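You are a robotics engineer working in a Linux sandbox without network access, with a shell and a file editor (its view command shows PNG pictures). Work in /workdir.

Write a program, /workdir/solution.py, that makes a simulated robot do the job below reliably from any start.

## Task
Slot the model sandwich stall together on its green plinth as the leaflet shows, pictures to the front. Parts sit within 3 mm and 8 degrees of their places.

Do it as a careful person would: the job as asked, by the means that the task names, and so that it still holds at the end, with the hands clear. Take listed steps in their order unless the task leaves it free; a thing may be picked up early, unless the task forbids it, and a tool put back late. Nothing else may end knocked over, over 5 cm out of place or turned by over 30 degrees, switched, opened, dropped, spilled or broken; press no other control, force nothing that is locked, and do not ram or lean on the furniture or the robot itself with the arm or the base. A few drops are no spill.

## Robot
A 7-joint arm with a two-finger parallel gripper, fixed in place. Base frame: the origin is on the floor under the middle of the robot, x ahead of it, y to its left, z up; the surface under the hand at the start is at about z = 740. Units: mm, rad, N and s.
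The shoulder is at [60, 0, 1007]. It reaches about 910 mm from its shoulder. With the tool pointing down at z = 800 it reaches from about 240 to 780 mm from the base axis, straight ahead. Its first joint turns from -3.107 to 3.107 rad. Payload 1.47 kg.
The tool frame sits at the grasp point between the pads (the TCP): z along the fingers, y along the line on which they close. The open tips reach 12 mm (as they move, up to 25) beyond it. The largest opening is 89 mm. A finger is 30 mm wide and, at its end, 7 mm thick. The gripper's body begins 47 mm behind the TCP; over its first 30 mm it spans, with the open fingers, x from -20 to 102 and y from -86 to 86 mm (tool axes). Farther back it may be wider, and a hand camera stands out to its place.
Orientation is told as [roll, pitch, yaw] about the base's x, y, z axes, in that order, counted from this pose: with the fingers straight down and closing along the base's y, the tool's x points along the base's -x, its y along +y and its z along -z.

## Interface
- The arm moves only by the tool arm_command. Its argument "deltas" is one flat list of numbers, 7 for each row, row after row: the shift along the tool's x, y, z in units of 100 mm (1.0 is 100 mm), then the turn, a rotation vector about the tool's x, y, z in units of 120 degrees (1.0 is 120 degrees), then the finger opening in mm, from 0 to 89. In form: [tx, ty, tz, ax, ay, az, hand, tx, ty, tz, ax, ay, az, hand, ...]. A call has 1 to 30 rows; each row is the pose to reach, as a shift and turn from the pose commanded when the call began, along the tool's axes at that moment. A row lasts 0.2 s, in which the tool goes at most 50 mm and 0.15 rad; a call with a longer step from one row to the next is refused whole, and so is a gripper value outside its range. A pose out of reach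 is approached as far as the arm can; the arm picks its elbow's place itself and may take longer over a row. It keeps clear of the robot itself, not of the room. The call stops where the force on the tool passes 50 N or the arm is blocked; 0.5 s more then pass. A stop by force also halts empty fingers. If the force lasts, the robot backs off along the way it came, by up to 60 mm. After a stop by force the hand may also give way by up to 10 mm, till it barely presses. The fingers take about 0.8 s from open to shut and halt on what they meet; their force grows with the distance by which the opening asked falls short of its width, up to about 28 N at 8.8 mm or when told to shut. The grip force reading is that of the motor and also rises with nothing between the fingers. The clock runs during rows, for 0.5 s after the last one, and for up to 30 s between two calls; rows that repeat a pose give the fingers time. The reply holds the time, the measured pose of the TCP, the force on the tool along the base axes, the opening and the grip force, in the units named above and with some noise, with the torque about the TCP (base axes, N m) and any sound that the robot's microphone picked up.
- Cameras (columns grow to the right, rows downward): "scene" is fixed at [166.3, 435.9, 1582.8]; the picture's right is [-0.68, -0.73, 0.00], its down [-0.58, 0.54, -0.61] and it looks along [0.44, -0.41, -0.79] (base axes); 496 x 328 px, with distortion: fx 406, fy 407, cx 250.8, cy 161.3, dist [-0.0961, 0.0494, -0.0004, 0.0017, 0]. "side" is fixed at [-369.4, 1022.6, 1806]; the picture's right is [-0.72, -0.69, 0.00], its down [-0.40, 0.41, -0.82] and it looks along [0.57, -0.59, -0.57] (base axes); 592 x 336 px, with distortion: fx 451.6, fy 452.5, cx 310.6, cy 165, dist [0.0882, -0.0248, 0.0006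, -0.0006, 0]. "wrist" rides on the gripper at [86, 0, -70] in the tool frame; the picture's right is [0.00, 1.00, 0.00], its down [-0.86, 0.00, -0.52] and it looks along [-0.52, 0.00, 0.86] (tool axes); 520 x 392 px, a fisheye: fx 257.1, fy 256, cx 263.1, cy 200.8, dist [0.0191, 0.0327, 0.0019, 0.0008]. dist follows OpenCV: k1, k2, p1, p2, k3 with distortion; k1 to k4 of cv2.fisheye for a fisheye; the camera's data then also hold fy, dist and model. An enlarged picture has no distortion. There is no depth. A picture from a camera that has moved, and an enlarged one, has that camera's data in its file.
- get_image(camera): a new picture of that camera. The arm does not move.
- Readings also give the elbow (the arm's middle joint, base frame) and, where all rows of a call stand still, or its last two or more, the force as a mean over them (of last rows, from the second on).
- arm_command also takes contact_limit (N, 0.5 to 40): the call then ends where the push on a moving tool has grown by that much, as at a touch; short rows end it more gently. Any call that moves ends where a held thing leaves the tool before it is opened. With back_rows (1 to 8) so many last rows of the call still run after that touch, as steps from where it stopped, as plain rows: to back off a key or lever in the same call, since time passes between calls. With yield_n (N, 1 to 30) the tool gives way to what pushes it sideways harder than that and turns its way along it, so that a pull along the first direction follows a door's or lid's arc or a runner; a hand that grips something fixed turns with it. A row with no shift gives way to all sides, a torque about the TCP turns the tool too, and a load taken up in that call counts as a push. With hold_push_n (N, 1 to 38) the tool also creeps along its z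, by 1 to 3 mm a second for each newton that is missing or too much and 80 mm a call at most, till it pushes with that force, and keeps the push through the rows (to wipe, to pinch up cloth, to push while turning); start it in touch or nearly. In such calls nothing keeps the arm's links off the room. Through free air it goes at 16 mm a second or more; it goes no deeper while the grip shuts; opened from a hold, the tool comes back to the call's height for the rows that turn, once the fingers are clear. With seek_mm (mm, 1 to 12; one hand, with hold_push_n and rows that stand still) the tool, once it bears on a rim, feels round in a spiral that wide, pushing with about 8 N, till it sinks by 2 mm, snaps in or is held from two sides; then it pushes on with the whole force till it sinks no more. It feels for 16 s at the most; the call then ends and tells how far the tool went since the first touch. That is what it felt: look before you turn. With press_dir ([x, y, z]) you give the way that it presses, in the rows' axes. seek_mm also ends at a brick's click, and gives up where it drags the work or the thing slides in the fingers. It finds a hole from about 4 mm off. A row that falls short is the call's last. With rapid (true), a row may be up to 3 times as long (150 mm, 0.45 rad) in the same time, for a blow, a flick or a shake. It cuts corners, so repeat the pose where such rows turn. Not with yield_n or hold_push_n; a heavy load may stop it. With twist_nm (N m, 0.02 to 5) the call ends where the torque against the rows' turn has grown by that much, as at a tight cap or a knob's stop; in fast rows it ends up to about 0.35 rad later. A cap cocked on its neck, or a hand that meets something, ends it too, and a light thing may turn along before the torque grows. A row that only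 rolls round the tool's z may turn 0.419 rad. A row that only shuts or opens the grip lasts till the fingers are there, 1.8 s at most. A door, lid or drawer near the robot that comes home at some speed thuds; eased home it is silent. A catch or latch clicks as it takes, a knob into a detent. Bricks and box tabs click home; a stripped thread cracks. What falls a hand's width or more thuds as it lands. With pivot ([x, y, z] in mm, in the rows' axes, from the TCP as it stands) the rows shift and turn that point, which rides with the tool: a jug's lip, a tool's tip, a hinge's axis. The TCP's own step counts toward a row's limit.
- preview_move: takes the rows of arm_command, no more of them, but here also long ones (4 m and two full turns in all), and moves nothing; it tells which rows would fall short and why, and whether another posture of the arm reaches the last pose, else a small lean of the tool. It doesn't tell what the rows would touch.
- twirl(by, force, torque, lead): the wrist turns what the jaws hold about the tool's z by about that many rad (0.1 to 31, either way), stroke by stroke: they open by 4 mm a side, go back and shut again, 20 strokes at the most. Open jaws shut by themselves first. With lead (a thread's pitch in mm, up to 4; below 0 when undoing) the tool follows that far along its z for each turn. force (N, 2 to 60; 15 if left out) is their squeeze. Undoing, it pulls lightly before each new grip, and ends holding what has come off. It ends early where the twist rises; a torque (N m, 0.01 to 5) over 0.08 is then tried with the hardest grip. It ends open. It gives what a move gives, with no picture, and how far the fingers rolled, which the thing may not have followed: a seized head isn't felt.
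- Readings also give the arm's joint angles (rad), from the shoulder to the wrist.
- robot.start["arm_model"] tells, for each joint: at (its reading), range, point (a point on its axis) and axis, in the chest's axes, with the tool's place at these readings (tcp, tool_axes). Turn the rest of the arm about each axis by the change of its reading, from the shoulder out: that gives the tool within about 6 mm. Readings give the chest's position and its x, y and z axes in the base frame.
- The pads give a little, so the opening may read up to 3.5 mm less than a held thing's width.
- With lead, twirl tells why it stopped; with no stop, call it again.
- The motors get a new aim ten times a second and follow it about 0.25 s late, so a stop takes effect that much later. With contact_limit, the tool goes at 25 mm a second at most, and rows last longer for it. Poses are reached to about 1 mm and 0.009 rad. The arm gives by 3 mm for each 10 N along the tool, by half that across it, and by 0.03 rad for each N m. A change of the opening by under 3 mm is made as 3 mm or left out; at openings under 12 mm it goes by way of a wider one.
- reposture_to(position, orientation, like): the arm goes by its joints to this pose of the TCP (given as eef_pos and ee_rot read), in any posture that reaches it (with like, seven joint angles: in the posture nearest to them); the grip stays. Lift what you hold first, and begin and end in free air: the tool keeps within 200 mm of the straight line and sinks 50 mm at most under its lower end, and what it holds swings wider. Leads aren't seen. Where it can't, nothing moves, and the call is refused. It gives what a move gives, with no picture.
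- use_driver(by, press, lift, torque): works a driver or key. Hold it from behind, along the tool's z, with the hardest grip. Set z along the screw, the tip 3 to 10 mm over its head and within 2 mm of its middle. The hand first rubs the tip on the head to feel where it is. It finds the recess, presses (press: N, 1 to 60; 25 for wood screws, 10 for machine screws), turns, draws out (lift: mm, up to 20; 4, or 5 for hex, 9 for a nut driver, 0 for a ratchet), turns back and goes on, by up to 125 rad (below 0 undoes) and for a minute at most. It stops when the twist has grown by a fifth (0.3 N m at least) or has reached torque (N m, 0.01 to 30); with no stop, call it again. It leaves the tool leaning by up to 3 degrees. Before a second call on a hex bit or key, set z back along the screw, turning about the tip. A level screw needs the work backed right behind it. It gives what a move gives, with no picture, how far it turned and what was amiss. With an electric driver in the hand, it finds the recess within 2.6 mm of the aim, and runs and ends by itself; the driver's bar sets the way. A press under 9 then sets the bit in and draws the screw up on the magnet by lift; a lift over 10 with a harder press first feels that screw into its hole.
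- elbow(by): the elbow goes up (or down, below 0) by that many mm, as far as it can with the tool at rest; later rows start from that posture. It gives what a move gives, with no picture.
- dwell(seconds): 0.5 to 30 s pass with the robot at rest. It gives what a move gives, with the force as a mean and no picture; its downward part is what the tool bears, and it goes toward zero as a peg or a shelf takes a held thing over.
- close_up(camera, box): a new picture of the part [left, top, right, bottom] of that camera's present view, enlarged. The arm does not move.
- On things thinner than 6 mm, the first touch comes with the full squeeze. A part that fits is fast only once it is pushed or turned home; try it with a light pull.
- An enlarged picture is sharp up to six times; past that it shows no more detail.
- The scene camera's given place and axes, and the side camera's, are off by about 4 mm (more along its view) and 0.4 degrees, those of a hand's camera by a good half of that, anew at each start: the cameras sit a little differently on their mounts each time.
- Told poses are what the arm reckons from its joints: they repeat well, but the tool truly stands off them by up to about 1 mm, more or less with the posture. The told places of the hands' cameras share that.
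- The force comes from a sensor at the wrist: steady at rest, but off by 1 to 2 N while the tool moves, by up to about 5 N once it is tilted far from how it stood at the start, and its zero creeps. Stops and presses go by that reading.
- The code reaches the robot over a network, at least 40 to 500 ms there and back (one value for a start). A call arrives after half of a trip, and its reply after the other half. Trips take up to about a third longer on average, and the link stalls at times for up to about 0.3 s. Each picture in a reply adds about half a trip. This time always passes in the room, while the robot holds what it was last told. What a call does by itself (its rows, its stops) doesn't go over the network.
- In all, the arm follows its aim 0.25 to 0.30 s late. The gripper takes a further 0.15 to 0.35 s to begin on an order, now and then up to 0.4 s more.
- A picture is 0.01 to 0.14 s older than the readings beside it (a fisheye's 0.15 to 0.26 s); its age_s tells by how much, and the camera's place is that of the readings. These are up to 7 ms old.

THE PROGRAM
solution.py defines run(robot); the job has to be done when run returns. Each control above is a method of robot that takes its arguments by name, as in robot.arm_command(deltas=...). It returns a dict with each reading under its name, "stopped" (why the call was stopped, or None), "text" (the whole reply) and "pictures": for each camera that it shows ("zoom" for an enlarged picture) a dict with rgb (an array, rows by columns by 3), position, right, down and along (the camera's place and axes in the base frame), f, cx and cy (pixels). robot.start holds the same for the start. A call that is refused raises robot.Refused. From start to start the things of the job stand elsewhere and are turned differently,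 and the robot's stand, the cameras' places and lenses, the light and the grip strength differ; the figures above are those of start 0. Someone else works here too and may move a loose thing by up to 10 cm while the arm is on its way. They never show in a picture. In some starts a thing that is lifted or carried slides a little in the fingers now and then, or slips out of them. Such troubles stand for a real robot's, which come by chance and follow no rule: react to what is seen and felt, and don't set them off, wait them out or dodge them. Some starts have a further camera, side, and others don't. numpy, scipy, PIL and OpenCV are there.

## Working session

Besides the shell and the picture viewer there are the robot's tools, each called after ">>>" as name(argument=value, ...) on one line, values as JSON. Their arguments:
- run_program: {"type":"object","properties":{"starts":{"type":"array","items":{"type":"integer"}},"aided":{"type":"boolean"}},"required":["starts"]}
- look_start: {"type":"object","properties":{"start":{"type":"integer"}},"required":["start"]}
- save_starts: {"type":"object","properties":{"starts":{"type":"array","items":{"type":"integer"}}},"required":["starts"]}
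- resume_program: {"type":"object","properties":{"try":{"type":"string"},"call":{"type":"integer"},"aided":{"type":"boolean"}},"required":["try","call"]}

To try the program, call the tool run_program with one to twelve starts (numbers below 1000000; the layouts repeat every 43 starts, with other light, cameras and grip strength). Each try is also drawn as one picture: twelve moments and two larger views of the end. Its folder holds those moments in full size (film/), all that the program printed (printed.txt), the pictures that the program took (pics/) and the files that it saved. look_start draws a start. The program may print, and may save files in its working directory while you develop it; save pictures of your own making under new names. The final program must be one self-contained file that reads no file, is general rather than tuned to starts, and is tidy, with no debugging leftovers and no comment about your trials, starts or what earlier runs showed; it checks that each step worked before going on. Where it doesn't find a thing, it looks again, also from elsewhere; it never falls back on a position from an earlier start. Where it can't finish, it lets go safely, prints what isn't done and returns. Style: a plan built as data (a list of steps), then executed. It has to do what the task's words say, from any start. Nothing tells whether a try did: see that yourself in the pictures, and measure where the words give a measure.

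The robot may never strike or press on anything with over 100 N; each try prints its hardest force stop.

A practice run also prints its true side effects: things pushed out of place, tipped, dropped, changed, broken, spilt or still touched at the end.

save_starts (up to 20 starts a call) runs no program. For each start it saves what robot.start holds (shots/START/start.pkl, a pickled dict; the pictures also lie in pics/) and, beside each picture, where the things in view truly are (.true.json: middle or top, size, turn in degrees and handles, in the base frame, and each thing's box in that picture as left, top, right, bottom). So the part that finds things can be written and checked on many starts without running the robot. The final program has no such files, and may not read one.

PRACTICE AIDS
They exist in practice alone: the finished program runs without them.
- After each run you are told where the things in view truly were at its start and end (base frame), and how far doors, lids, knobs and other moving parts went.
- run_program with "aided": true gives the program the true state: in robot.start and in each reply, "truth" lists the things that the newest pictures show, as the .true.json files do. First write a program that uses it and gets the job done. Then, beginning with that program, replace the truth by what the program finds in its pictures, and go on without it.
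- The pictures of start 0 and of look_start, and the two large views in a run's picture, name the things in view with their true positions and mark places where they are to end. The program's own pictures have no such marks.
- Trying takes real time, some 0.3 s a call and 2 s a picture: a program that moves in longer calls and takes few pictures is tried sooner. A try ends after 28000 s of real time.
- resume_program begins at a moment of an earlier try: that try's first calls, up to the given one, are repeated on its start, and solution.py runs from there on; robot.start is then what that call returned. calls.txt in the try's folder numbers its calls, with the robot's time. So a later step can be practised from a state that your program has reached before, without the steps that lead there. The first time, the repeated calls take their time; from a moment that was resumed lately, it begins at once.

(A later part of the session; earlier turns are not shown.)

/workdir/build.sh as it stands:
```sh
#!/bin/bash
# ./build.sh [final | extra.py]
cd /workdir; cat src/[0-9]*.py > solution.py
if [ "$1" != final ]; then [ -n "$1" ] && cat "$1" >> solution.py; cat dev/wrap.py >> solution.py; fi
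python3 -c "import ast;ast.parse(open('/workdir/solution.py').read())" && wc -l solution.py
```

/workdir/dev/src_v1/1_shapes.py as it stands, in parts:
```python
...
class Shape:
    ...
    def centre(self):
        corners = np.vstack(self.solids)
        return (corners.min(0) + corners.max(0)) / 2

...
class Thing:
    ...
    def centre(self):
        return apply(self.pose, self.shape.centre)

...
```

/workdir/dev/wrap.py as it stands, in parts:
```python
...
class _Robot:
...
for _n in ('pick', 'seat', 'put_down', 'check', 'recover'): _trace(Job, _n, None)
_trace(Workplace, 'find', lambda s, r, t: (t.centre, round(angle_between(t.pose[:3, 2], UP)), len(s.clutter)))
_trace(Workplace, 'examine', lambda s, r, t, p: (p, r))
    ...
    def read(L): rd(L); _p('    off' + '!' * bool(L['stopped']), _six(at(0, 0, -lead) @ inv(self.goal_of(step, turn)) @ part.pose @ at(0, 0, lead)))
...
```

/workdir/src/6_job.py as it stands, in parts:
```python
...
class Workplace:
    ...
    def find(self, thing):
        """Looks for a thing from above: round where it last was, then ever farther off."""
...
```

```bash
cd /workdir && grep -v "fit#" runs/018_start8/trace.txt | sed -n '/>> choose/,$p' | grep -v "examine" | cut -c1-200 | head -150
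```

```text
[37 90] >> choose table
[37 90] << choose None cpu 8.6
[37 90] >> choose table
[37 90] << choose (array([ 10.93,  -0.  , -11.52, 169.14,   0.  ,  61.56]), 22) cpu 1.5
[37 90] >> pick table
[38 108] @arm 24 [ 570.8 -236.5  825.8] [12.2 35.  25. ] F [ 0.3  0.3 -0.7] g 34.0 0.0  
[39 110] @arm 6 [ 564.9 -234.1  808.6] [ 0.  39.9 -0.5] F [0.2 0.4 0.5] g 34.0 0.0  
[41 113] @arm 5 cont=5 [ 541.4 -233.3  781.5] [ 0.  39.9 -0.5] F [0.1 0.1 0.1] g 34.0 0.1  
[42 115] @arm 3 cont=5 [ 538.7 -233.3  778.4] [ 0.  39.8 -0.5] F [0.4 0.2 0.3] g 34.0 0.0  
[43 117] @arm 4 [ 538.8 -233.4  778.6] [-0.1 39.9 -1. ] F [0.7 0.4 1. ] g 21.2 28.0  
[44 120] @arm 8 [ 538.7 -234.4  802.1] [ 0.  39.8 -1. ] F [0.1 0.6 0. ] g 21.2 28.1  
[44 120] >> put_down 
[45 127] @arm 30 [ 435.2 -195.5  863.8] [ 39.8  -8.9 122.5] F [0.1 0.3 0.1] g 21.2 27.8  
[46 133] @arm 28 [378.7 -66.9 811.8] [  0.1 -40.5 -90.6] F [0.1 0.6 0.4] g 0.0 22.4 stopped in row 26: the held thing left the tool; the command heard: thud
[46 133] PRINT table: the arm stopped on its way (stopped in row 26: the held thing left the tool; the commanded pose is now the measured one)
[46 133] >> recover
[47 135] @arm 5 [378.8 -66.9 811.8] [  0.1 -40.5 -90.6] F [0.  0.2 0.4] g 0.0 22.6  
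[48 138] @arm 8 cont=10 [379.1 -66.6 841.4] [  0.2 -40.5 -90.6] F [0.3 0.7 0.3] g 0.0 22.2  
[48 138] >> find table
[49 141] @arm 11 [378.3 -86.  988.8] [ -0.3   0.  -90. ] F [0.4 0.7 0.1] g 0.0 22.4  
[51 148] @arm 18 [ 646.4 -387.4  885.9] [  0.3   0.1 -90.1] F [0.2 0.8 0.3] g 0.0 22.8  
[53 154] @arm 15 [ 388.9 -151.7  988.5] [ -0.1   0.1 -89.8] F [0.  0.8 0. ] g 0.0 22.6  
[55 159] @arm 8 [465.5  -9.3 901.9] [  0.2   0.  -90.2] F [0.4 0.6 0.2] g 0.0 22.2  
[57 165] @arm 15 [ 647.3 -381.6  883.6] [ -0.2   0.2 -89.8] F [0.1 0.5 0. ] g 0.0 22.5  
[59 172] @arm 19 [389.4  99.  988.6] [  0.    0.2 -90. ] F [0.3 0.8 0.3] g 0.0 22.7  
[61 177] @arm 6 [385.6 100.3 885.3] [  0.    0.2 -90. ] F [0.1 0.7 0.4] g 0.0 22.5  
[63 183] @arm 16 [353.  130.8 875.3] [  0.1   0.  180. ] F [0.2 0.9 0. ] g 0.0 22.3  
[65 183] << find (array([387.36, 130.66, 751.29]), 77, 5) cpu 11.8
[65 183] >> choose table
[65 183] << choose (array([ 12.37,  -0.  ,  37.75,  61.56,   0.  , 169.14]), 34) cpu 0.8
[65 183] >> pick table
[66 192] @arm 29 [356.4  91.8 802.1] [  -0.4   36.7 -128.8] F [0.  0.8 0.2] g 45.6 0.0  
[68 196] @arm 5 cont=5 [370.1 108.6 774.6] [   0.5   35.8 -127.8] F [0.  1.  0.3] g 45.6 0.2  
[69 197] @arm 3 cont=5 [371.8 110.3 771.1] [  -0.4   35.6 -128.3] F [0.  0.8 0.5] g 45.6 0.1  
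[70 199] @arm 4 [371.8 110.3 771.1] [  -0.4   35.6 -128.3] F [0.  0.8 0.3] g 31.2 28.0  
[71 202] @arm 8 [371.9 110.9 795. ] [  -0.4   35.6 -128.3] F [0.3 0.9 0. ] g 31.2 27.3  
[71 202] >> seat table
[72 210] @arm 30 [492.5  71.9 839.5] [-26.5 -30.2 124.5] F [ 0.3  0.5 -0.1] g 31.2 27.6  
[73 214] @arm 15 [493.2  45.1 833.9] [  0.2 -39.8  89.7] F [0.2 0.7 0.3] g 31.2 27.9  
[74 214]    TRUTH table* true[493.  57. 804.] y23.0 t1 err[ 0.1 -0.1  0.1]
[75 214]    TRUTH table* true[493.  57. 804.] y23.0 t1 err[ 0.4 -0.4 -0.1]
[76 218] @arm 9 cont=4 [518.1  46.7 830.9] [ -0.3 -40.   89.6] F [0.2 0.5 0.2] g 31.2 28.0  
[76 218]     off [ 0.04 -0.92 21.19 -0.08  0.43 -0.09]
[77 220] @arm 3 cont=4 [519.5  46.8 830.8] [ -0.6 -39.5  89.8] F [0.  0.7 0.1] g 31.2 27.3  
[77 220]     off [ 0.37  0.65 20.99  0.14 -0.09 -0.04]
[78 222] @arm 9 cont=4 [519.7  46.7 819.2] [ -0.6 -39.5  89.8] F [0.1 0.8 0.3] g 31.2 27.9 stopped in row 6: the force on the tool changed by as much a 
[78 222]     off! [ 0.47  0.85  9.39  0.14 -0.09 -0.04]
[79 222]    TRUTH table* true[520.  58. 790.] y22.0 t1 err[-0.2 -0.3 -1. ]
[80 222]    TRUTH table* true[520.  58. 790.] y22.0 t1 err[-0.3 -0.1 -0.8]
[81 225] @arm 1 [519.8  46.9 821.3] [ -0.6 -39.5  89.8] F [0.1 0.7 0.1] g 31.2 28.1  
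[81 225]     off [-0.48  1.21 11.58  0.29 -0.13 -0.08]
[82 227] @arm 3 cont=4 [518.4  46.2 822.2] [ -0.6 -39.5  89.8] F [0.2 0.6 0.1] g 31.2 28.2  
[82 227]     off [ 0.22 -0.19 12.48  0.29 -0.13 -0.08]
[83 229] @arm 7 cont=4 [518.3  45.8 810.2] [ -0.6 -39.5  89.8] F [0.  0.2 0.9] g 31.2 27.9 stopped in row 7: the force on the tool changed by as much a 
[83 229]     off! [ 0.62 -0.29  0.48  0.29 -0.13 -0.08]
[84 231] @arm 4 [518.3  45.8 810.2] [ -0.6 -39.5  89.8] F [0.2 0.6 0.3] g 45.6 0.0  
[85 234] @arm 8 cont=6 [517.5  20.6 841.2] [ -0.6 -39.5  89.8] F [0.3 0.7 0.1] g 45.6 0.1  
[85 234] >> check table
[87 234] >> choose parasol
[87 234] << choose None cpu 2.4
[87 234] >> choose parasol
[87 234] << choose (array([ 15.38,  -0.  ,  53.29, 137.89,   0.  , 115.7 ]), 46) cpu 0.4
[87 234] >> pick parasol
[88 246] @arm 30 [ 517.8 -254.4  796.9] [ 0.  44.   0.8] F [0.3 0.8 0.2] g 57.6 0.1  
[89 247] @arm 1 [ 518.2 -254.8  795.3] [ 0.  44.   0.7] F [0.4 0.9 0.2] g 57.6 0.1  
[91 250] @arm 5 cont=5 [ 493.1 -255.   770.3] [-0.3 44.4  0.5] F [0.4 0.6 0.2] g 57.6 0.1  
[92 252] @arm 3 cont=5 [ 490.1 -254.7  766.4] [-0.3 44.4  0.5] F [0.2 0.7 0. ] g 57.6 0.2  
[93 254] @arm 4 [ 490.3 -254.8  767.5] [-0.1 44.4  0.2] F [0.  1.7 3.1] g 45.6 27.3  
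[94 257] @arm 8 [ 490.4 -254.5  790.7] [-0.1 44.4  0.3] F [0.3 0.7 0.2] g 45.6 27.9  
[94 257] >> put_down 
[95 260] @arm 30 [ 447.7 -273.7  811.9] [25.8 37.8 38.1] F [0.2 0.6 0.2] g 34.4 0.0 stopped in row 8: the held thing left the tool; the commande 
[95 260] PRINT parasol: the arm stopped on its way (stopped in row 8: the held thing left the tool; the commanded pose is now the measured one)
[95 260] >> recover
[96 262] @arm 5 [ 447.7 -273.7  811.9] [25.7 37.9 38. ] F [0.3 0.7 0.1] g 0.0 20.9  
[97 264] @arm 8 cont=10 [ 447.6 -273.3  842.2] [25.7 37.9 38. ] F [0.1 0.8 0.1] g 0.0 21.7  
[97 264] >> find parasol
[98 272] @arm 30 [ 421.7 -289.4  875.2] [-10.  -20.8 168.9] F [0.2 0.7 0.2] g 0.0 21.3  
[99 278] @arm 27 [ 427.9 -281.5  987.2] [ -0.3   0.3 -90. ] F [-0.1  0.9  0.2] g 0.0 21.3  
[101 283] @arm 6 [ 520.  -263.7  913.6] [  0.   -0.3 -89.8] F [-0.2  0.8 -0.1] g 0.0 21.1  
[103 289] @arm 16 [ 486.2 -234.   893.7] [ -0.3   0.  179.7] F [0.2 0.9 0.4] g 0.0 21.1  
[105 289] << find (array([ 520.53, -234.28,  770.11]), 144, 7) cpu 4.3
[105 289] >> choose parasol
[105 289] << choose None cpu 1.9
[105 289] >> choose parasol
[105 289] << choose (array([  9.66,   0.  ,  47.89,   0.  , 130.  ,   0.  ]), 46) cpu 1.2
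[105 289] >> pick parasol
[106 301] @arm 30 [ 499.5 -243.1  828.2] [ -3.5 -12.5  44.7] F [-0.2  1.3  0.1] g 57.6 0.0  
[107 305] @arm 16 [ 500.4 -244.   806.9] [ -0.5 -14.2  26.9] F [0.3 1.2 0.2] g 57.6 0.2  
[109 309] @arm 5 cont=5 [ 507.8 -239.3  772.5] [  0.  -14.3  26.8] F [0.  1.2 0.2] g 57.6 0.1  
[110 310] @arm 3 cont=5 [ 509.9 -238.7  767.9] [ -0.3 -14.   26.8] F [0.  1.2 0.1] g 57.6 0.1  
[111 313] @arm 4 [ 509.9 -238.8  768.1] [ -0.3 -14.   26.8] F [0.  1.3 0.2] g 45.2 27.4  
[112 316] @arm 8 [ 509.9 -239.1  791.8] [ -0.3 -14.   26.9] F [ 0.1  1.2 -0.1] g 45.2 27.7  
[112 316] >> put_down 
[113 324] @arm 30 [379.8 -87.5 792.6] [15.1 25.5 62.2] F [0.2 1.3 0.2] g 45.2 27.6  
[114 328] @arm 19 [379.1 -88.7 792. ] [-0.8 63.2 89.5] F [0.1 1.3 0.4] g 45.2 27.5  
[115 331] @arm 12 cont=2.5 [379.3 -89.6 766.6] [-0.8 63.2 89.5] F [0.3 1.6 1. ] g 45.2 27.8 stopped in row 11: the force on the tool changed by as much  
[116 334] @arm 4 [379.3 -89.7 766.6] [-0.8 63.2 89.5] F [0.1 1.3 0.5] g 58.0 0.1  
[117 337] @arm 8 cont=6 [378.8 -53.4 785. ] [-0.8 63.2 89.5] F [0.3 1.2 0.6] g 58.0 0.1  
[117 337] >> find parasol
[118 344] @arm 30 [375.  -59.3 898.6] [  -0.6  -16.6 -144.7] F [0.1 1.  0.3] g 58.0 0.0  
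[119 347] @arm 12 [379.  -85.4 988.7] [ -0.1  -0.1 -89.8] F [-0.2  1.4  0.4] g 58.0 0.0  
[121 357] @arm 11 [ 379.2 -113.9  898. ] [  0.2  -0.1 -90. ] F [0.1 1.3 0.5] g 58.0 0.0  
[123 365] @arm 16 [345.2 -84.4 877.2] [  -0.1   -0.1 -180. ] F [0.  1.  0.3] g 58.0 0.0  
[125 365] << find (array([379.46, -83.78, 754.81]), 68, 8) cpu 9.8
[125 365] >> choose parasol
[125 365] << choose (array([  6.31,  -0.  ,  66.93,  46.59,   0.  , 173.87]), 46) cpu 0.2
[125 365] >> pick parasol
[126 374] @arm 26 [ 378.4 -132.3  802.7] [  0.   38.3 -90.9] F [0.1 1.3 0.3] g 58.0 0.0  
[128 377] @arm 5 cont=5 [ 379.3 -110.3  774.8] [ -0.1  37.8 -90.7] F [0.2 1.1 0.2] g 58.0 0.1  
[129 378] @arm 3 cont=5 [ 379.4 -107.1  771.6] [ -0.1  37.8 -90.2] F [-0.1  1.2  0.7] g 58.0 0.0  
[130 381] @arm 4 [ 379.4 -107.1  771.5] [ -0.1  37.7 -90.2] F [0.1 1.5 0.2] g 45.2 27.6  
[131 383] @arm 8 [ 379.3 -107.1  794.7] [ -0.1  37.7 -90.2] F [-0.2  1.   0.3] g 45.2 28.1  
[131 383] >> seat parasol
[132 390] @arm 25 [502.8   8.  917.5] [-12.2 -21.8 111.5] F [-0.3  1.2  0.1] g 45.2 27.6  
[133 392] @arm 7 [506.   50.6 879.7] [  0.2 -29.9  89.9] F [-0.2  1.1 -0.2] g 45.2 27.6  
[134 392]    TRUTH parasol* true[506.  56. 851.] y-152.0 t1 err[-0.3  0.8  0.8]
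[135 392]    TRUTH parasol* true[506.  56. 851.] y-152.0 t1 err[0.  0.7 0.1]
[136 396] @arm 6 cont=4 [517.7  50.9 876. ] [ -0.9 -30.3  90.1] F [ 0.   1.1 -0.1] g 45.2 27.3  
[136 396]     off [-0.26 -0.34 30.54  0.14 -0.11 -0.34]
[137 400] @arm 13 cont=4 [518.5  50.6 846.2] [ -0.8 -30.4  90.2] F [-0.3  1.1  0.9] g 45.2 27.9 stopped in row 13: the force on the tool changed by as much  
[137 400]     off! [-0.09  0.33  0.75  0.04  0.01 -0.17]
[138 402] @arm 4 [518.5  50.6 846.2] [ -0.8 -30.4  90.2] F [0.  1.3 0.1] g 58.0 0.1  
[139 405] @arm 8 cont=6 [517.8  30.6 880.8] [ -0.8 -30.4  90.2] F [0.  1.3 0.3] g 58.0 0.0  
[139 405] >> check parasol
[142 414] @arm 30 [537.8 100.9 967.6] [  -9.2    3.  -132.5] F [0.2 1.4 0. ] g 58.0 0.1  
[143 417] @arm 9 [ 549.4  113.8 1011.5] [ -0.4   0.1 -90.4] F [0.1 1.  0.3] g 58.0 0.1  
[143 417] PRINT The stall is complete.
[143 417] PRINT calls 143 time 416.7 pics 50 cpu 73
```

```bash
cd /workdir
python3 - <<'E'
s=open('dev/wrap.py').read()
s=s.replace("len(s.clutter)))","[(c.centre[:2].round(), round(c.shape.radius)) for c in s.clutter]))")
open('dev/wrap.py','w').write(s)
E
./build.sh
```

```text
1543 solution.py
```

>>> run_program(starts=[26,21,7,24,11,14], aided=true)

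```text
start 26: the program ran to its end; ended at 481 s after 236 calls; force stops 0; side effects: none; picture: runs/019_start26/film.png
truly, at the start (base frame, mm): stall back wall middle [685.0, 315.0, 788.0], turned -90.0 degrees; stall side wall middle [600.0, 355.0, 791.0], turned -90.0 degrees; stall side wall middle [685.0, -125.0, 791.0], turned -90.0 degrees; dotted stall panel middle [600.0, -85.0, 770.0], turned -90.0 degrees; model chalkboard middle [515.0, -30.0, 771.0], turned -90.0 degrees; dark tree half middle [685.0, -50.0, 787.0], turned -90.0 degrees; stall counter middle [680.0, 40.0, 769.0], turned -90.0 degrees; striped stall roof middle [679.0, 167.0, 774.0], turned -90.0 degrees; stall sign middle [515.0, 315.0, 767.0], turned -90.0 degrees; pale tree half middle [600.0, 275.0, 780.0], turned -90.0 degrees; model table middle [369.0, 46.0, 753.0], turned -12.0 degrees; model parasol middle [509.0, -173.0, 765.0], turned -54.0 degrees; stall plinth middle [550.0, 115.0, 764.0], turned -90.0 degrees; stall parts board middle [595.0, 115.0, 756.0], turned -90.0 degrees
truly, at the end (base frame, mm): stall back wall middle [595.0, 155.0, 804.0], turned -90.0 degrees; stall side wall middle [572.0, 202.0, 807.0], turned 180.0 degrees; stall side wall middle [572.0, 109.0, 807.0], turned 180.0 degrees; dotted stall panel middle [548.0, 155.0, 786.0], turned -90.0 degrees; model chalkboard middle [508.0, 193.0, 787.0], turned -90.0 degrees; dark tree half middle [578.0, 49.0, 803.0], turned -91.0 degrees; stall counter middle [548.0, 155.0, 807.0], turned -90.0 degrees; striped stall roof middle [568.0, 155.0, 848.0], turned -90.0 degrees; stall sign middle [569.0, 155.0, 870.0], turned -90.0 degrees; pale tree half middle [578.0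, 49.0, 808.0], turned 180.0 degrees; model table middle [520.0, 57.0, 780.0], turned 127.0 degrees; model parasol middle [519.0, 59.0, 818.0], turned 57.0 degrees; stall plinth middle [550.0, 115.0, 764.0], turned -90.0 degrees; stall parts board middle [595.0, 115.0, 756.0], turned -90.0 degrees; stall leaflet middle [859.0, 102.0, 873.0], turned -87.0 degrees
The stall is complete.
calls 236 time 481.2 pics 78 cpu 45

start 21: the program ran to its end; ended at 495 s after 240 calls; force stops 0; side effects: none; picture: runs/019_start21/film.png
truly, at the start (base frame, mm): stall back wall middle [685.0, 415.0, 788.0], turned -90.0 degrees; stall side wall middle [600.0, 455.0, 791.0], turned -90.0 degrees; stall side wall middle [685.0, -25.0, 791.0], turned -90.0 degrees; dotted stall panel middle [600.0, 15.0, 770.0], turned -90.0 degrees; model chalkboard middle [515.0, 70.0, 771.0], turned -90.0 degrees; dark tree half middle [685.0, 50.0, 787.0], turned -90.0 degrees; stall counter middle [680.0, 140.0, 769.0], turned -90.0 degrees; striped stall roof middle [679.0, 267.0, 774.0], turned -90.0 degrees; stall sign middle [515.0, 415.0, 767.0], turned -90.0 degrees; pale tree half middle [600.0, 375.0, 780.0], turned -90.0 degrees; model table middle [515.0, 20.0, 764.0], turned -90.0 degrees; model parasol middle [498.0, -62.0, 765.0], turned 100.0 degrees; stall plinth middle [550.0, 215.0, 764.0], turned -90.0 degrees; stall parts board middle [595.0, 215.0, 756.0], turned -90.0 degrees
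truly, at the end (base frame, mm): stall back wall middle [595.0, 255.0, 804.0], turned -90.0 degrees; stall side wall middle [572.0, 302.0, 807.0], turned -180.0 degrees; stall side wall middle [572.0, 209.0, 807.0], turned 0.0 degrees; dotted stall panel middle [548.0, 255.0, 786.0], turned -90.0 degrees; model chalkboard middle [508.0, 294.0, 787.0], turned -90.0 degrees; dark tree half middle [578.0, 149.0, 803.0], turned -90.0 degrees; stall counter middle [549.0, 255.0, 807.0], turned -90.0 degrees; striped stall roof middle [568.0, 255.0, 848.0], turned -90.0 degrees; stall sign middle [569.0, 255.0, 870.0], turned -90.0 degrees; pale tree half middle [579.0, 149.0, 808.0], turned 0.0 degrees; model table middle [519.0, 157.0, 780.0], turned 0.0 degrees; model parasol middle [519.0, 157.0, 818.0], turned 130.0 degrees; stall plinth middle [550.0, 216.0, 764.0], turned -90.0 degrees; stall parts board middle [595.0, 215.0, 756.0], turned -90.0 degrees; stall leaflet middle [852.0, 204.0, 873.0], turned -93.0 degrees
The stall is complete.
calls 240 time 494.9 pics 76 cpu 45

start 7: the program ran to its end; ended at 234 s after 121 calls; force stops 0; side effects: stall back is still touched; picture: runs/019_start7/film.png
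truly, at the start (base frame, mm): stall back wall middle [685.0, 315.0, 788.0], turned -90.0 degrees; stall side wall middle [600.0, 355.0, 791.0], turned -90.0 degrees; stall side wall middle [685.0, -125.0, 791.0], turned -90.0 degrees; dotted stall panel middle [600.0, -85.0, 770.0], turned -90.0 degrees; model chalkboard middle [515.0, -30.0, 771.0], turned -90.0 degrees; dark tree half middle [685.0, -50.0, 787.0], turned -90.0 degrees; stall counter middle [680.0, 40.0, 769.0], turned -90.0 degrees; striped stall roof middle [679.0, 167.0, 774.0], turned -90.0 degrees; stall sign middle [515.0, 315.0, 767.0], turned -90.0 degrees; pale tree half middle [600.0, 275.0, 780.0], turned -90.0 degrees; model table middle [608.0, -264.0, 758.0], turned -137.0 degrees; model parasol middle [455.0, -285.0, 772.0], turned -4.0 degrees; stall plinth middle [550.0, 115.0, 764.0], turned -90.0 degrees; blue napkin middle [594.0, -357.0, 764.0], its own corners [[649.0, -301.0, 779.0], [585.0, -311.0, 753.0], [542.0, -460.0, 773.0], [672.0, -385.0, 754.0]], 25% lying open
truly, at the end (base frame, mm): stall back wall middle [594.0, 157.0, 834.0], turned -90.0 degrees; stall side wall middle [600.0, 355.0, 791.0], turned -90.0 degrees; stall side wall middle [685.0, -125.0, 791.0], turned -90.0 degrees; dotted stall panel middle [600.0, -85.0, 770.0], turned -90.0 degrees; model chalkboard middle [515.0, -30.0, 771.0], turned -90.0 degrees; dark tree half middle [685.0, -50.0, 787.0], turned -90.0 degrees; stall counter middle [680.0, 40.0, 769.0], turned -90.0 degrees; striped stall roof middle [679.0, 167.0, 774.0], turned -90.0 degrees; stall sign middle [515.0, 315.0, 767.0], turned -90.0 degrees; pale tree half middle [600.0, 275.0, 780.0], turned -90.0 degrees; model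 table middle [608.0, -264.0, 758.0], turned -137.0 degrees; model parasol middle [455.0, -285.0, 772.0], turned -4.0 degrees; stall plinth middle [550.0, 116.0, 764.0], turned -90.0 degrees; stall parts board middle [595.0, 115.0, 756.0], turned -90.0 degrees; stall leaflet middle [847.0, 95.0, 873.0], turned -92.0 degrees
back wall: the back wall has missed its place
back wall: the back wall has missed its place
back wall: the back wall has missed its place
back wall: the back wall has missed its place
back wall: the back wall has missed its place
not done: back wall
calls 121 time 234.0 pics 45 cpu 29

start 24: the program ran to its end; ended at 766 s after 359 calls; force stops 0; side effects: stall table is still touched; picture: runs/019_start24/film.png
truly, at the start (base frame, mm): stall back wall middle [685.0, 415.0, 788.0], turned -90.0 degrees; stall side wall middle [600.0, 455.0, 791.0], turned -90.0 degrees; stall side wall middle [685.0, -25.0, 791.0], turned -90.0 degrees; dotted stall panel middle [600.0, 15.0, 770.0], turned -90.0 degrees; model chalkboard middle [515.0, 70.0, 771.0], turned -90.0 degrees; dark tree half middle [685.0, 50.0, 787.0], turned -90.0 degrees; stall counter middle [680.0, 140.0, 769.0], turned -90.0 degrees; striped stall roof middle [679.0, 267.0, 774.0], turned -90.0 degrees; stall sign middle [515.0, 415.0, 767.0], turned -90.0 degrees; pale tree half middle [600.0, 375.0, 780.0], turned -90.0 degrees; model table middle [424.0, -143.0, 758.0], turned -37.0 degrees; model parasol middle [720.0, -46.0, 765.0], turned 111.0 degrees; blue napkin middle [594.0, -258.0, 764.0], its own corners [[649.0, -201.0, 779.0], [585.0, -211.0, 753.0], [542.0, -360.0, 773.0], [672.0, -285.0, 754.0]], 25% lying open
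truly, at the end (base frame, mm): stall back wall middle [596.0, 256.0, 804.0], turned -90.0 degrees; stall side wall middle [573.0, 304.0, 807.0], turned -180.0 degrees; stall side wall middle [573.0, 210.0, 807.0], turned 0.0 degrees; dotted stall panel middle [549.0, 255.0, 786.0], turned -90.0 degrees; model chalkboard middle [515.0, 70.0, 771.0], turned -90.0 degrees; dark tree half middle [579.0, 150.0, 803.0], turned -90.0 degrees; stall counter middle [549.0, 255.0, 807.0], turned -90.0 degrees; striped stall roof middle [575.0, 259.0, 853.0], turned -83.0 degrees; stall sign middle [580.0, 260.0, 875.0], turned -83.0 degrees; pale tree half middle [579.0, 150.0, 808.0], turned 0.0 degrees; model table middle [521.0, 157.0, 820.0], turned 111.0 degrees; model parasol middle [720.0, -46.0, 765.0], turned 111.0 degrees; stall plinth middle [551.0, 216.0, 764.0], turned -90.0 degrees; stall parts board middle [595.0, 215.0, 756.0], turned -90.0 degrees; stall leaflet middle [861.0, 277.0, 873.0], turned -92.0 degrees; blue napkin middle [594.0, -258.0, 764.0], its own corners [[649.0, -201.0, 779.0], [585.0, -211.0, 753.0], [542.0, -360.0, 773.0], [672.0, -285.0, 754.0]], 25% lying open
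table: the arm stopped on its way (stopped in row 16: the held thing left the tool; the commanded pose is now the measured one)
table: the plinth is not where it was
table: the plinth is not where it was
table: the plinth is not where it was
table: the plinth is not where it was
not done: table
calls 359 time 766.1 pics 138 cpu 95

start 11: the program ran to its end; ended at 114 s after 52 calls; force stops 0; side effects: none; picture: runs/019_start11/film.png
truly, at the start (base frame, mm): stall back wall middle [735.0, 215.0, 788.0], turned -90.0 degrees; stall side wall middle [650.0, 255.0, 791.0], turned -90.0 degrees; stall side wall middle [735.0, -225.0, 791.0], turned -90.0 degrees; dotted stall panel middle [650.0, -185.0, 770.0], turned -90.0 degrees; model chalkboard middle [565.0, -130.0, 771.0], turned -90.0 degrees; dark tree half middle [735.0, -150.0, 787.0], turned -90.0 degrees; stall counter middle [730.0, -60.0, 769.0], turned -90.0 degrees; striped stall roof middle [729.0, 67.0, 774.0], turned -90.0 degrees; stall sign middle [565.0, 215.0, 767.0], turned -90.0 degrees; pale tree half middle [650.0, 175.0, 780.0], turned -90.0 degrees; model table middle [565.0, -180.0, 764.0], turned -90.0 degrees; model parasol middle [565.0, -238.0, 783.0], turned -90.0 degrees; stall plinth middle [600.0, 15.0, 764.0], turned -90.0 degrees; stall parts board middle [645.0, 15.0, 756.0], turned -90.0 degrees
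truly, at the end (base frame, mm): stall back wall middle [759.0, 190.0, 757.0], turned -93.0 degrees; stall side wall middle [650.0, 255.0, 791.0], turned -90.0 degrees; stall side wall middle [735.0, -225.0, 791.0], turned -90.0 degrees; dotted stall panel middle [650.0, -185.0, 770.0], turned -90.0 degrees; model chalkboard middle [565.0, -130.0, 771.0], turned -90.0 degrees; dark tree half middle [735.0, -150.0, 787.0], turned -90.0 degrees; stall counter middle [730.0, -60.0, 769.0], turned -90.0 degrees; striped stall roof middle [729.0, 67.0, 774.0], turned -90.0 degrees; stall sign middle [565.0, 215.0, 767.0], turned -90.0 degrees; pale tree half middle [650.0, 175.0, 780.0], turned -90.0 degrees; model table middle [565.0, -180.0, 764.0], turned -90.0 degrees; model parasol middle [565.0, -238.0, 783.0], turned -90.0 degrees; stall parts board middle [645.0, 15.0, 756.0], turned -90.0 degrees; stall plinth middle [600.0, 15.0, 764.0], turned -90.0 degrees; stall leaflet middle [902.0, -14.0, 873.0], turned -87.0 degrees; yellow napkin middle [730.0, 491.0, 763.0], its own corners [[683.0, 505.0, 740.0], [653.0, 456.0, 792.0], [830.0, 469.0, 768.0], [771.0, 455.0, 740.0]], 20% lying open
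back wall: the arm stopped on its way (stopped in row 7: the held thing left the tool; the commanded pose is now the measured one)
back wall: there is no way to hold the back wall
back wall: there is no way to hold the back wall
back wall: there is no way to hold the back wall
back wall: there is no way to hold the back wall
not done: back wall
calls 52 time 113.8 pics 15 cpu 19

start 14: the program ran to its end; ended at 447 s after 214 calls; force stops 0; side effects: none; picture: runs/019_start14/film.png
truly, at the start (base frame, mm): stall back wall middle [685.0, 315.0, 788.0], turned -90.0 degrees; stall side wall middle [600.0, 355.0, 791.0], turned -90.0 degrees; stall side wall middle [685.0, -125.0, 791.0], turned -90.0 degrees; dotted stall panel middle [600.0, -85.0, 770.0], turned -90.0 degrees; model chalkboard middle [515.0, -30.0, 771.0], turned -90.0 degrees; dark tree half middle [685.0, -50.0, 787.0], turned -90.0 degrees; stall counter middle [680.0, 40.0, 769.0], turned -90.0 degrees; striped stall roof middle [679.0, 167.0, 774.0], turned -90.0 degrees; stall sign middle [515.0, 315.0, 767.0], turned -90.0 degrees; pale tree half middle [600.0, 275.0, 780.0], turned -90.0 degrees; model table middle [515.0, -80.0, 764.0], turned -90.0 degrees; model parasol middle [515.0, -138.0, 783.0], turned -90.0 degrees; stall plinth middle [550.0, 115.0, 764.0], turned -90.0 degrees; stall parts board middle [595.0, 115.0, 756.0], turned -90.0 degrees
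truly, at the end (base frame, mm): stall back wall middle [595.0, 155.0, 804.0], turned -90.0 degrees; stall side wall middle [572.0, 201.0, 807.0], turned 180.0 degrees; stall side wall middle [572.0, 109.0, 807.0], turned 180.0 degrees; dotted stall panel middle [548.0, 155.0, 786.0], turned -90.0 degrees; model chalkboard middle [508.0, 193.0, 787.0], turned -90.0 degrees; dark tree half middle [578.0, 49.0, 803.0], turned -90.0 degrees; stall counter middle [548.0, 155.0, 807.0], turned -90.0 degrees; striped stall roof middle [568.0, 156.0, 848.0], turned -90.0 degrees; stall sign middle [569.0, 156.0, 870.0], turned -90.0 degrees; pale tree half middle [578.0, 49.0, 808.0], turned 179.0 degrees; model table middle [520.0, 57.0, 780.0], turned 30.0 degrees; model parasol middle [520.0, 57.0, 817.0], turned -60.0 degrees; stall plinth middle [550.0, 115.0, 764.0], turned -90.0 degrees; stall parts board middle [595.0, 115.0, 756.0], turned -90.0 degrees; stall leaflet middle [851.0, 96.0, 873.0], turned -90.0 degrees
The stall is complete.
calls 214 time 447.2 pics 72 cpu 36
```

```bash
cd /workdir && sed -n '/>> choose/,$p' runs/019_start11/trace.txt | cut -c1-220 | head -40; echo; sed -n '/>> choose/,$p' runs/019_start7/trace.txt | cut -c1-200 | head -42
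```

```text
[23 52] >> choose back wall
[23 52] << choose (array([-0.,  0., 77.,  0., -0.,  0.]), 3) cpu 0.1
[23 52] >> pick back wall
[24 57] @arm 20 [733.5 215.2 872.9] [ -0.5   0.1 -90. ] F [0.3 0.  0. ] g 12.8 0.1  
[25 57]   fit#16 v[10] q=0.99 back wall:[-0.07  0.15  0.01 -0.11 -0.02 -0.02]
[26 60] @arm 5 cont=5 [734.9 214.4 836.5] [ -0.1  -0.1 -90. ] F [0.2 0.  0. ] g 12.8 0.1  
[27 61] @arm 3 cont=5 [734.3 214.6 832.8] [  0.2   0.3 -90. ] F [0.4 0.1 0.4] g 12.8 0.0  
[28 63] @arm 4 [734.4 214.5 832.7] [  0.2   0.3 -90. ] F [0.5 0.1 0.4] g 2.9 24.9  
[29 65] @arm 8 [734.5 215.3 856.6] [  0.2   0.3 -90. ] F [-0.2  0.2 -0.1] g 2.9 24.8  
[29 65] >> seat back wall
[30 67] @arm 20 [733.6 126.5 896. ] [ -1.1   2.5 -96.9] F [ 0.2 -0.2 -0.2] g 0.0 22.3 stopped in row 7: the held thing left the tool; the commande 
[30 67] PRINT back wall: the arm stopped on its way (stopped in row 7: the held thing left the tool; the commanded pose is now the measured one)
[30 67] >> recover
[31 69] @arm 5 [733.9 126.2 895.8] [ -1.    2.3 -96.9] F [0.3 0.  0.1] g 0.0 22.8  
[32 71] @arm 8 cont=10 [734.1 126.4 925.7] [ -0.9   2.3 -96.9] F [ 0.1 -0.2  0. ] g 0.0 23.0  
[32 71] >> find back wall
[33 78] @arm 24 [733.6  69.1 986.9] [ -2.6 -14.5 103.2] F [0.2 0.  0.2] g 0.0 23.0  
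[34 79] @arm 4 [733.5  63.5 995. ] [ -0.1 -15.   89.9] F [0.4 0.  0. ] g 0.0 22.6  
[35 79] >> examine back wall
[36 87] @arm 16 [734.6 187.1 919.3] [   0.1    0.3 -179.8] F [ 0.  -0.2  0.1] g 0.0 22.2  
[37 87]   fit#17 v[12] q=0.97 back wall:[-0.1   0.13 -0.68  0.11  2.88 -0.15]
[37 87]   fit#18 v[12] q=0.76 back wall:[ 0.56  0.11  0.73  0.44 -3.11  0.22]
[37 87]   fit#19 v[12] q=0.97 back wall:[ 2.25  0.14 -2.46  0.12 -9.11 -0.17]
[37 87]   fit#20 v[12] q=0.62 back wall:[-0.95  1.14 -0.43  0.32 -3.23 -0.87]
[38 91] @arm 9 [725.  190.4 880.3] [  -0.1    0.1 -179.9] F [ 0.4  0.1 -0.1] g 0.0 23.0  
[39 91]   fit#21 v[12, 13] q=0.98 back wall:[-0.11  0.09  0.11 -0.06  0.03 -0.25]
[40 91] << examine (array([757.66, 187.81, 757.03]), True) cpu 2.1
[40 91] << find (array([759.08, 189.67, 757.25]), 90, []) cpu 6.9
[40 91] >> choose back wall
[40 91] << choose None cpu 0.1
[40 91] >> choose back wall
[40 91] << choose None cpu 0.1
[40 91] PRINT back wall: there is no way to hold the back wall
[40 91] >> recover
[41 94] @arm 5 [725.1 190.4 880.3] [  -0.1    0.1 -179.9] F [ 0.2  0.1 -0.1] g 0.0 23.0  
[42 96] @arm 4 [725.1 190.4 880.3] [  -0.1    0.1 -179.9] F [0.4 0.  0. ] g 9.9 0.0  
[43 98] @arm 8 cont=10 [724.9 190.7 910.5] [  -0.1    0.1 -179.9] F [ 0.3 -0.1  0. ] g 9.9 0.1  
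[43 98] >> choose back wall
[43 98] << choose None cpu 0.0
[43 98] >> choose back wall

[38 97] >> choose back wall
[38 97] << choose (array([-0.,  0., 77.,  0., -0.,  0.]), 3) cpu 0.1
[38 97] >> pick back wall
[39 104] @arm 23 [685.8 315.  870.5] [  0.1  -0.4 -90.2] F [ 0.  -0.2 -0.1] g 12.7 0.2  
[40 104]   fit#26 v[18] q=1.00 back wall:[ 0.55  0.72  0.   -0.22  0.01 -0.04]
[41 107] @arm 5 cont=5 [686.1 315.3 837.3] [ -0.1   0.  -90.2] F [-0.3 -0.2 -0.4] g 12.7 0.1  
[42 108] @arm 3 cont=5 [684.9 315.8 833. ] [  0.1   0.1 -89.7] F [-0.3 -0.2  0. ] g 12.7 0.0  
[43 110] @arm 4 [684.9 315.8 832.8] [  0.1   0.1 -89.7] F [-0.5 -0.2  0. ] g 2.7 22.3  
[44 113] @arm 8 [685.  315.8 856.6] [  0.1   0.1 -89.7] F [-0.2 -0.1 -0.3] g 2.7 22.0  
[44 113] >> seat back wall
[45 118] @arm 20 [585.2 156.4 873.7] [  0.2   0.1 -90. ] F [-0.4  0.   0.1] g 2.7 22.0  
[46 118]    TRUTH back wall* true[585. 156. 829.] y-90.0 t0 err[ 0.3  0.1 -0.5]
[47 118]    TRUTH back wall* true[585. 156. 829.] y-90.0 t0 err[ 0.4  0.3 -0.3]
[47 118]   fit#27 v[19] q=1.00 plinth:[ 0.14  0.26  0.    0.    0.   -0.  ]
[47 118]   fit#28 v[19, 20] q=0.96 back wall:[ 1.06  0.46 -2.88 -0.18  0.57 -0.02]
[47 118]   fit#29 v[19] q=0.96 back wall:[ 0.    0.09  0.01 -0.04  0.03  0.1 ]
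[48 121] @arm 5 cont=4 [594.9 157.1 872.8] [  0.4  -0.3 -90.1] F [-0.4 -0.2 -0.3] g 2.7 22.1  
[48 121]     off [-0.34  0.65 21.36  0.08  0.23 -0.1 ]
[49 122] @arm 3 cont=4 [593.9 156.5 871.7] [  0.4  -0.3 -90.1] F [ 0.  -0.4 -0.5] g 2.7 21.7  
[49 122]     off [ 0.26 -0.35 20.26  0.08  0.23 -0.1 ]
[50 124] @arm 3 cont=4 [594.9 156.9 872.5] [  0.4  -0.3 -90.1] F [-0.2 -0.3 -0.6] g 2.7 21.7  
[50 124]     off [-0.14  0.65 21.06  0.08  0.23 -0.1 ]
[51 125] @arm 3 cont=4 [593.9 156.5 872.8] [  0.4  -0.3 -90.1] F [-0.1  0.  -0.1] g 2.7 22.5  
[51 125]     off [ 0.26 -0.35 21.36  0.08  0.23 -0.1 ]
[52 126] @arm 3 cont=4 [594.7 157.  872.4] [  0.4  -0.3 -90.1] F [-0.5 -0.1 -0.2] g 2.7 22.4  
[52 126]     off [-0.24  0.45 20.96  0.08  0.23 -0.1 ]
[53 129] @arm 9 cont=4 [594.8 156.8 848.8] [  0.4  -0.3 -90. ] F [-0.6 -0.3  0.5] g 2.7 22.0 stopped in row 9: the force on the tool changed by as much a 
[53 129]     off! [-0.04  0.55 -2.64  0.08  0.23  0.01]
[54 129]    TRUTH back wall* true[595. 156. 804.] y-90.0 t0 err[ 0.8 -0.7 -3. ]
[55 129]    TRUTH back wall* true[595. 156. 804.] y-90.0 t0 err[ 0.8 -0.8 -3. ]
[55 129]   fit#30 v[21] q=1.00 plinth:[-0.19  0.08  0.    0.    0.    0.02]
[55 129]   fit#31 v[21, 22] q=0.91 back wall:[ 0.36 -0.03 -1.34 -0.18  0.3   0.01]
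[55 129]   fit#32 v[21] q=0.87 back wall:[ 0.04 -0.    0.01 -0.04  0.04  0.03]
[55 129] PRINT back wall: the back wall has missed its place
[55 129] >> recover
[56 132] @arm 5 [594.7 157.  849. ] [  0.5  -0.5 -90. ] F [-0.7  0.3  0.6] g 2.7 21.8  
[57 134] @arm 8 cont=10 [594.8 157.  879.3] [  0.6  -0.7 -90.1] F [ 0.   0.1 -0.1] g 2.7 22.1  
[57 134] >> seat back wall
[58 140] @arm 22 [584.8 157.7 877.3] [  0.2  -0.6 -90.1] F [-0.2  0.1 -0.3] g 2.7 22.1  
[59 140]    TRUTH back wall* true[585. 157. 833.] y-90.0 t1 err[ 0.5 -1.5 -4.8]
[60 140]    TRUTH back wall* true[585. 157. 833.] y-90.0 t1 err[ 0.3 -1.6 -5.1]
[60 140]   fit#33 v[23] q=1.00 plinth:[ 0.22  0.03  0.    0.    0.   -0.06]
```

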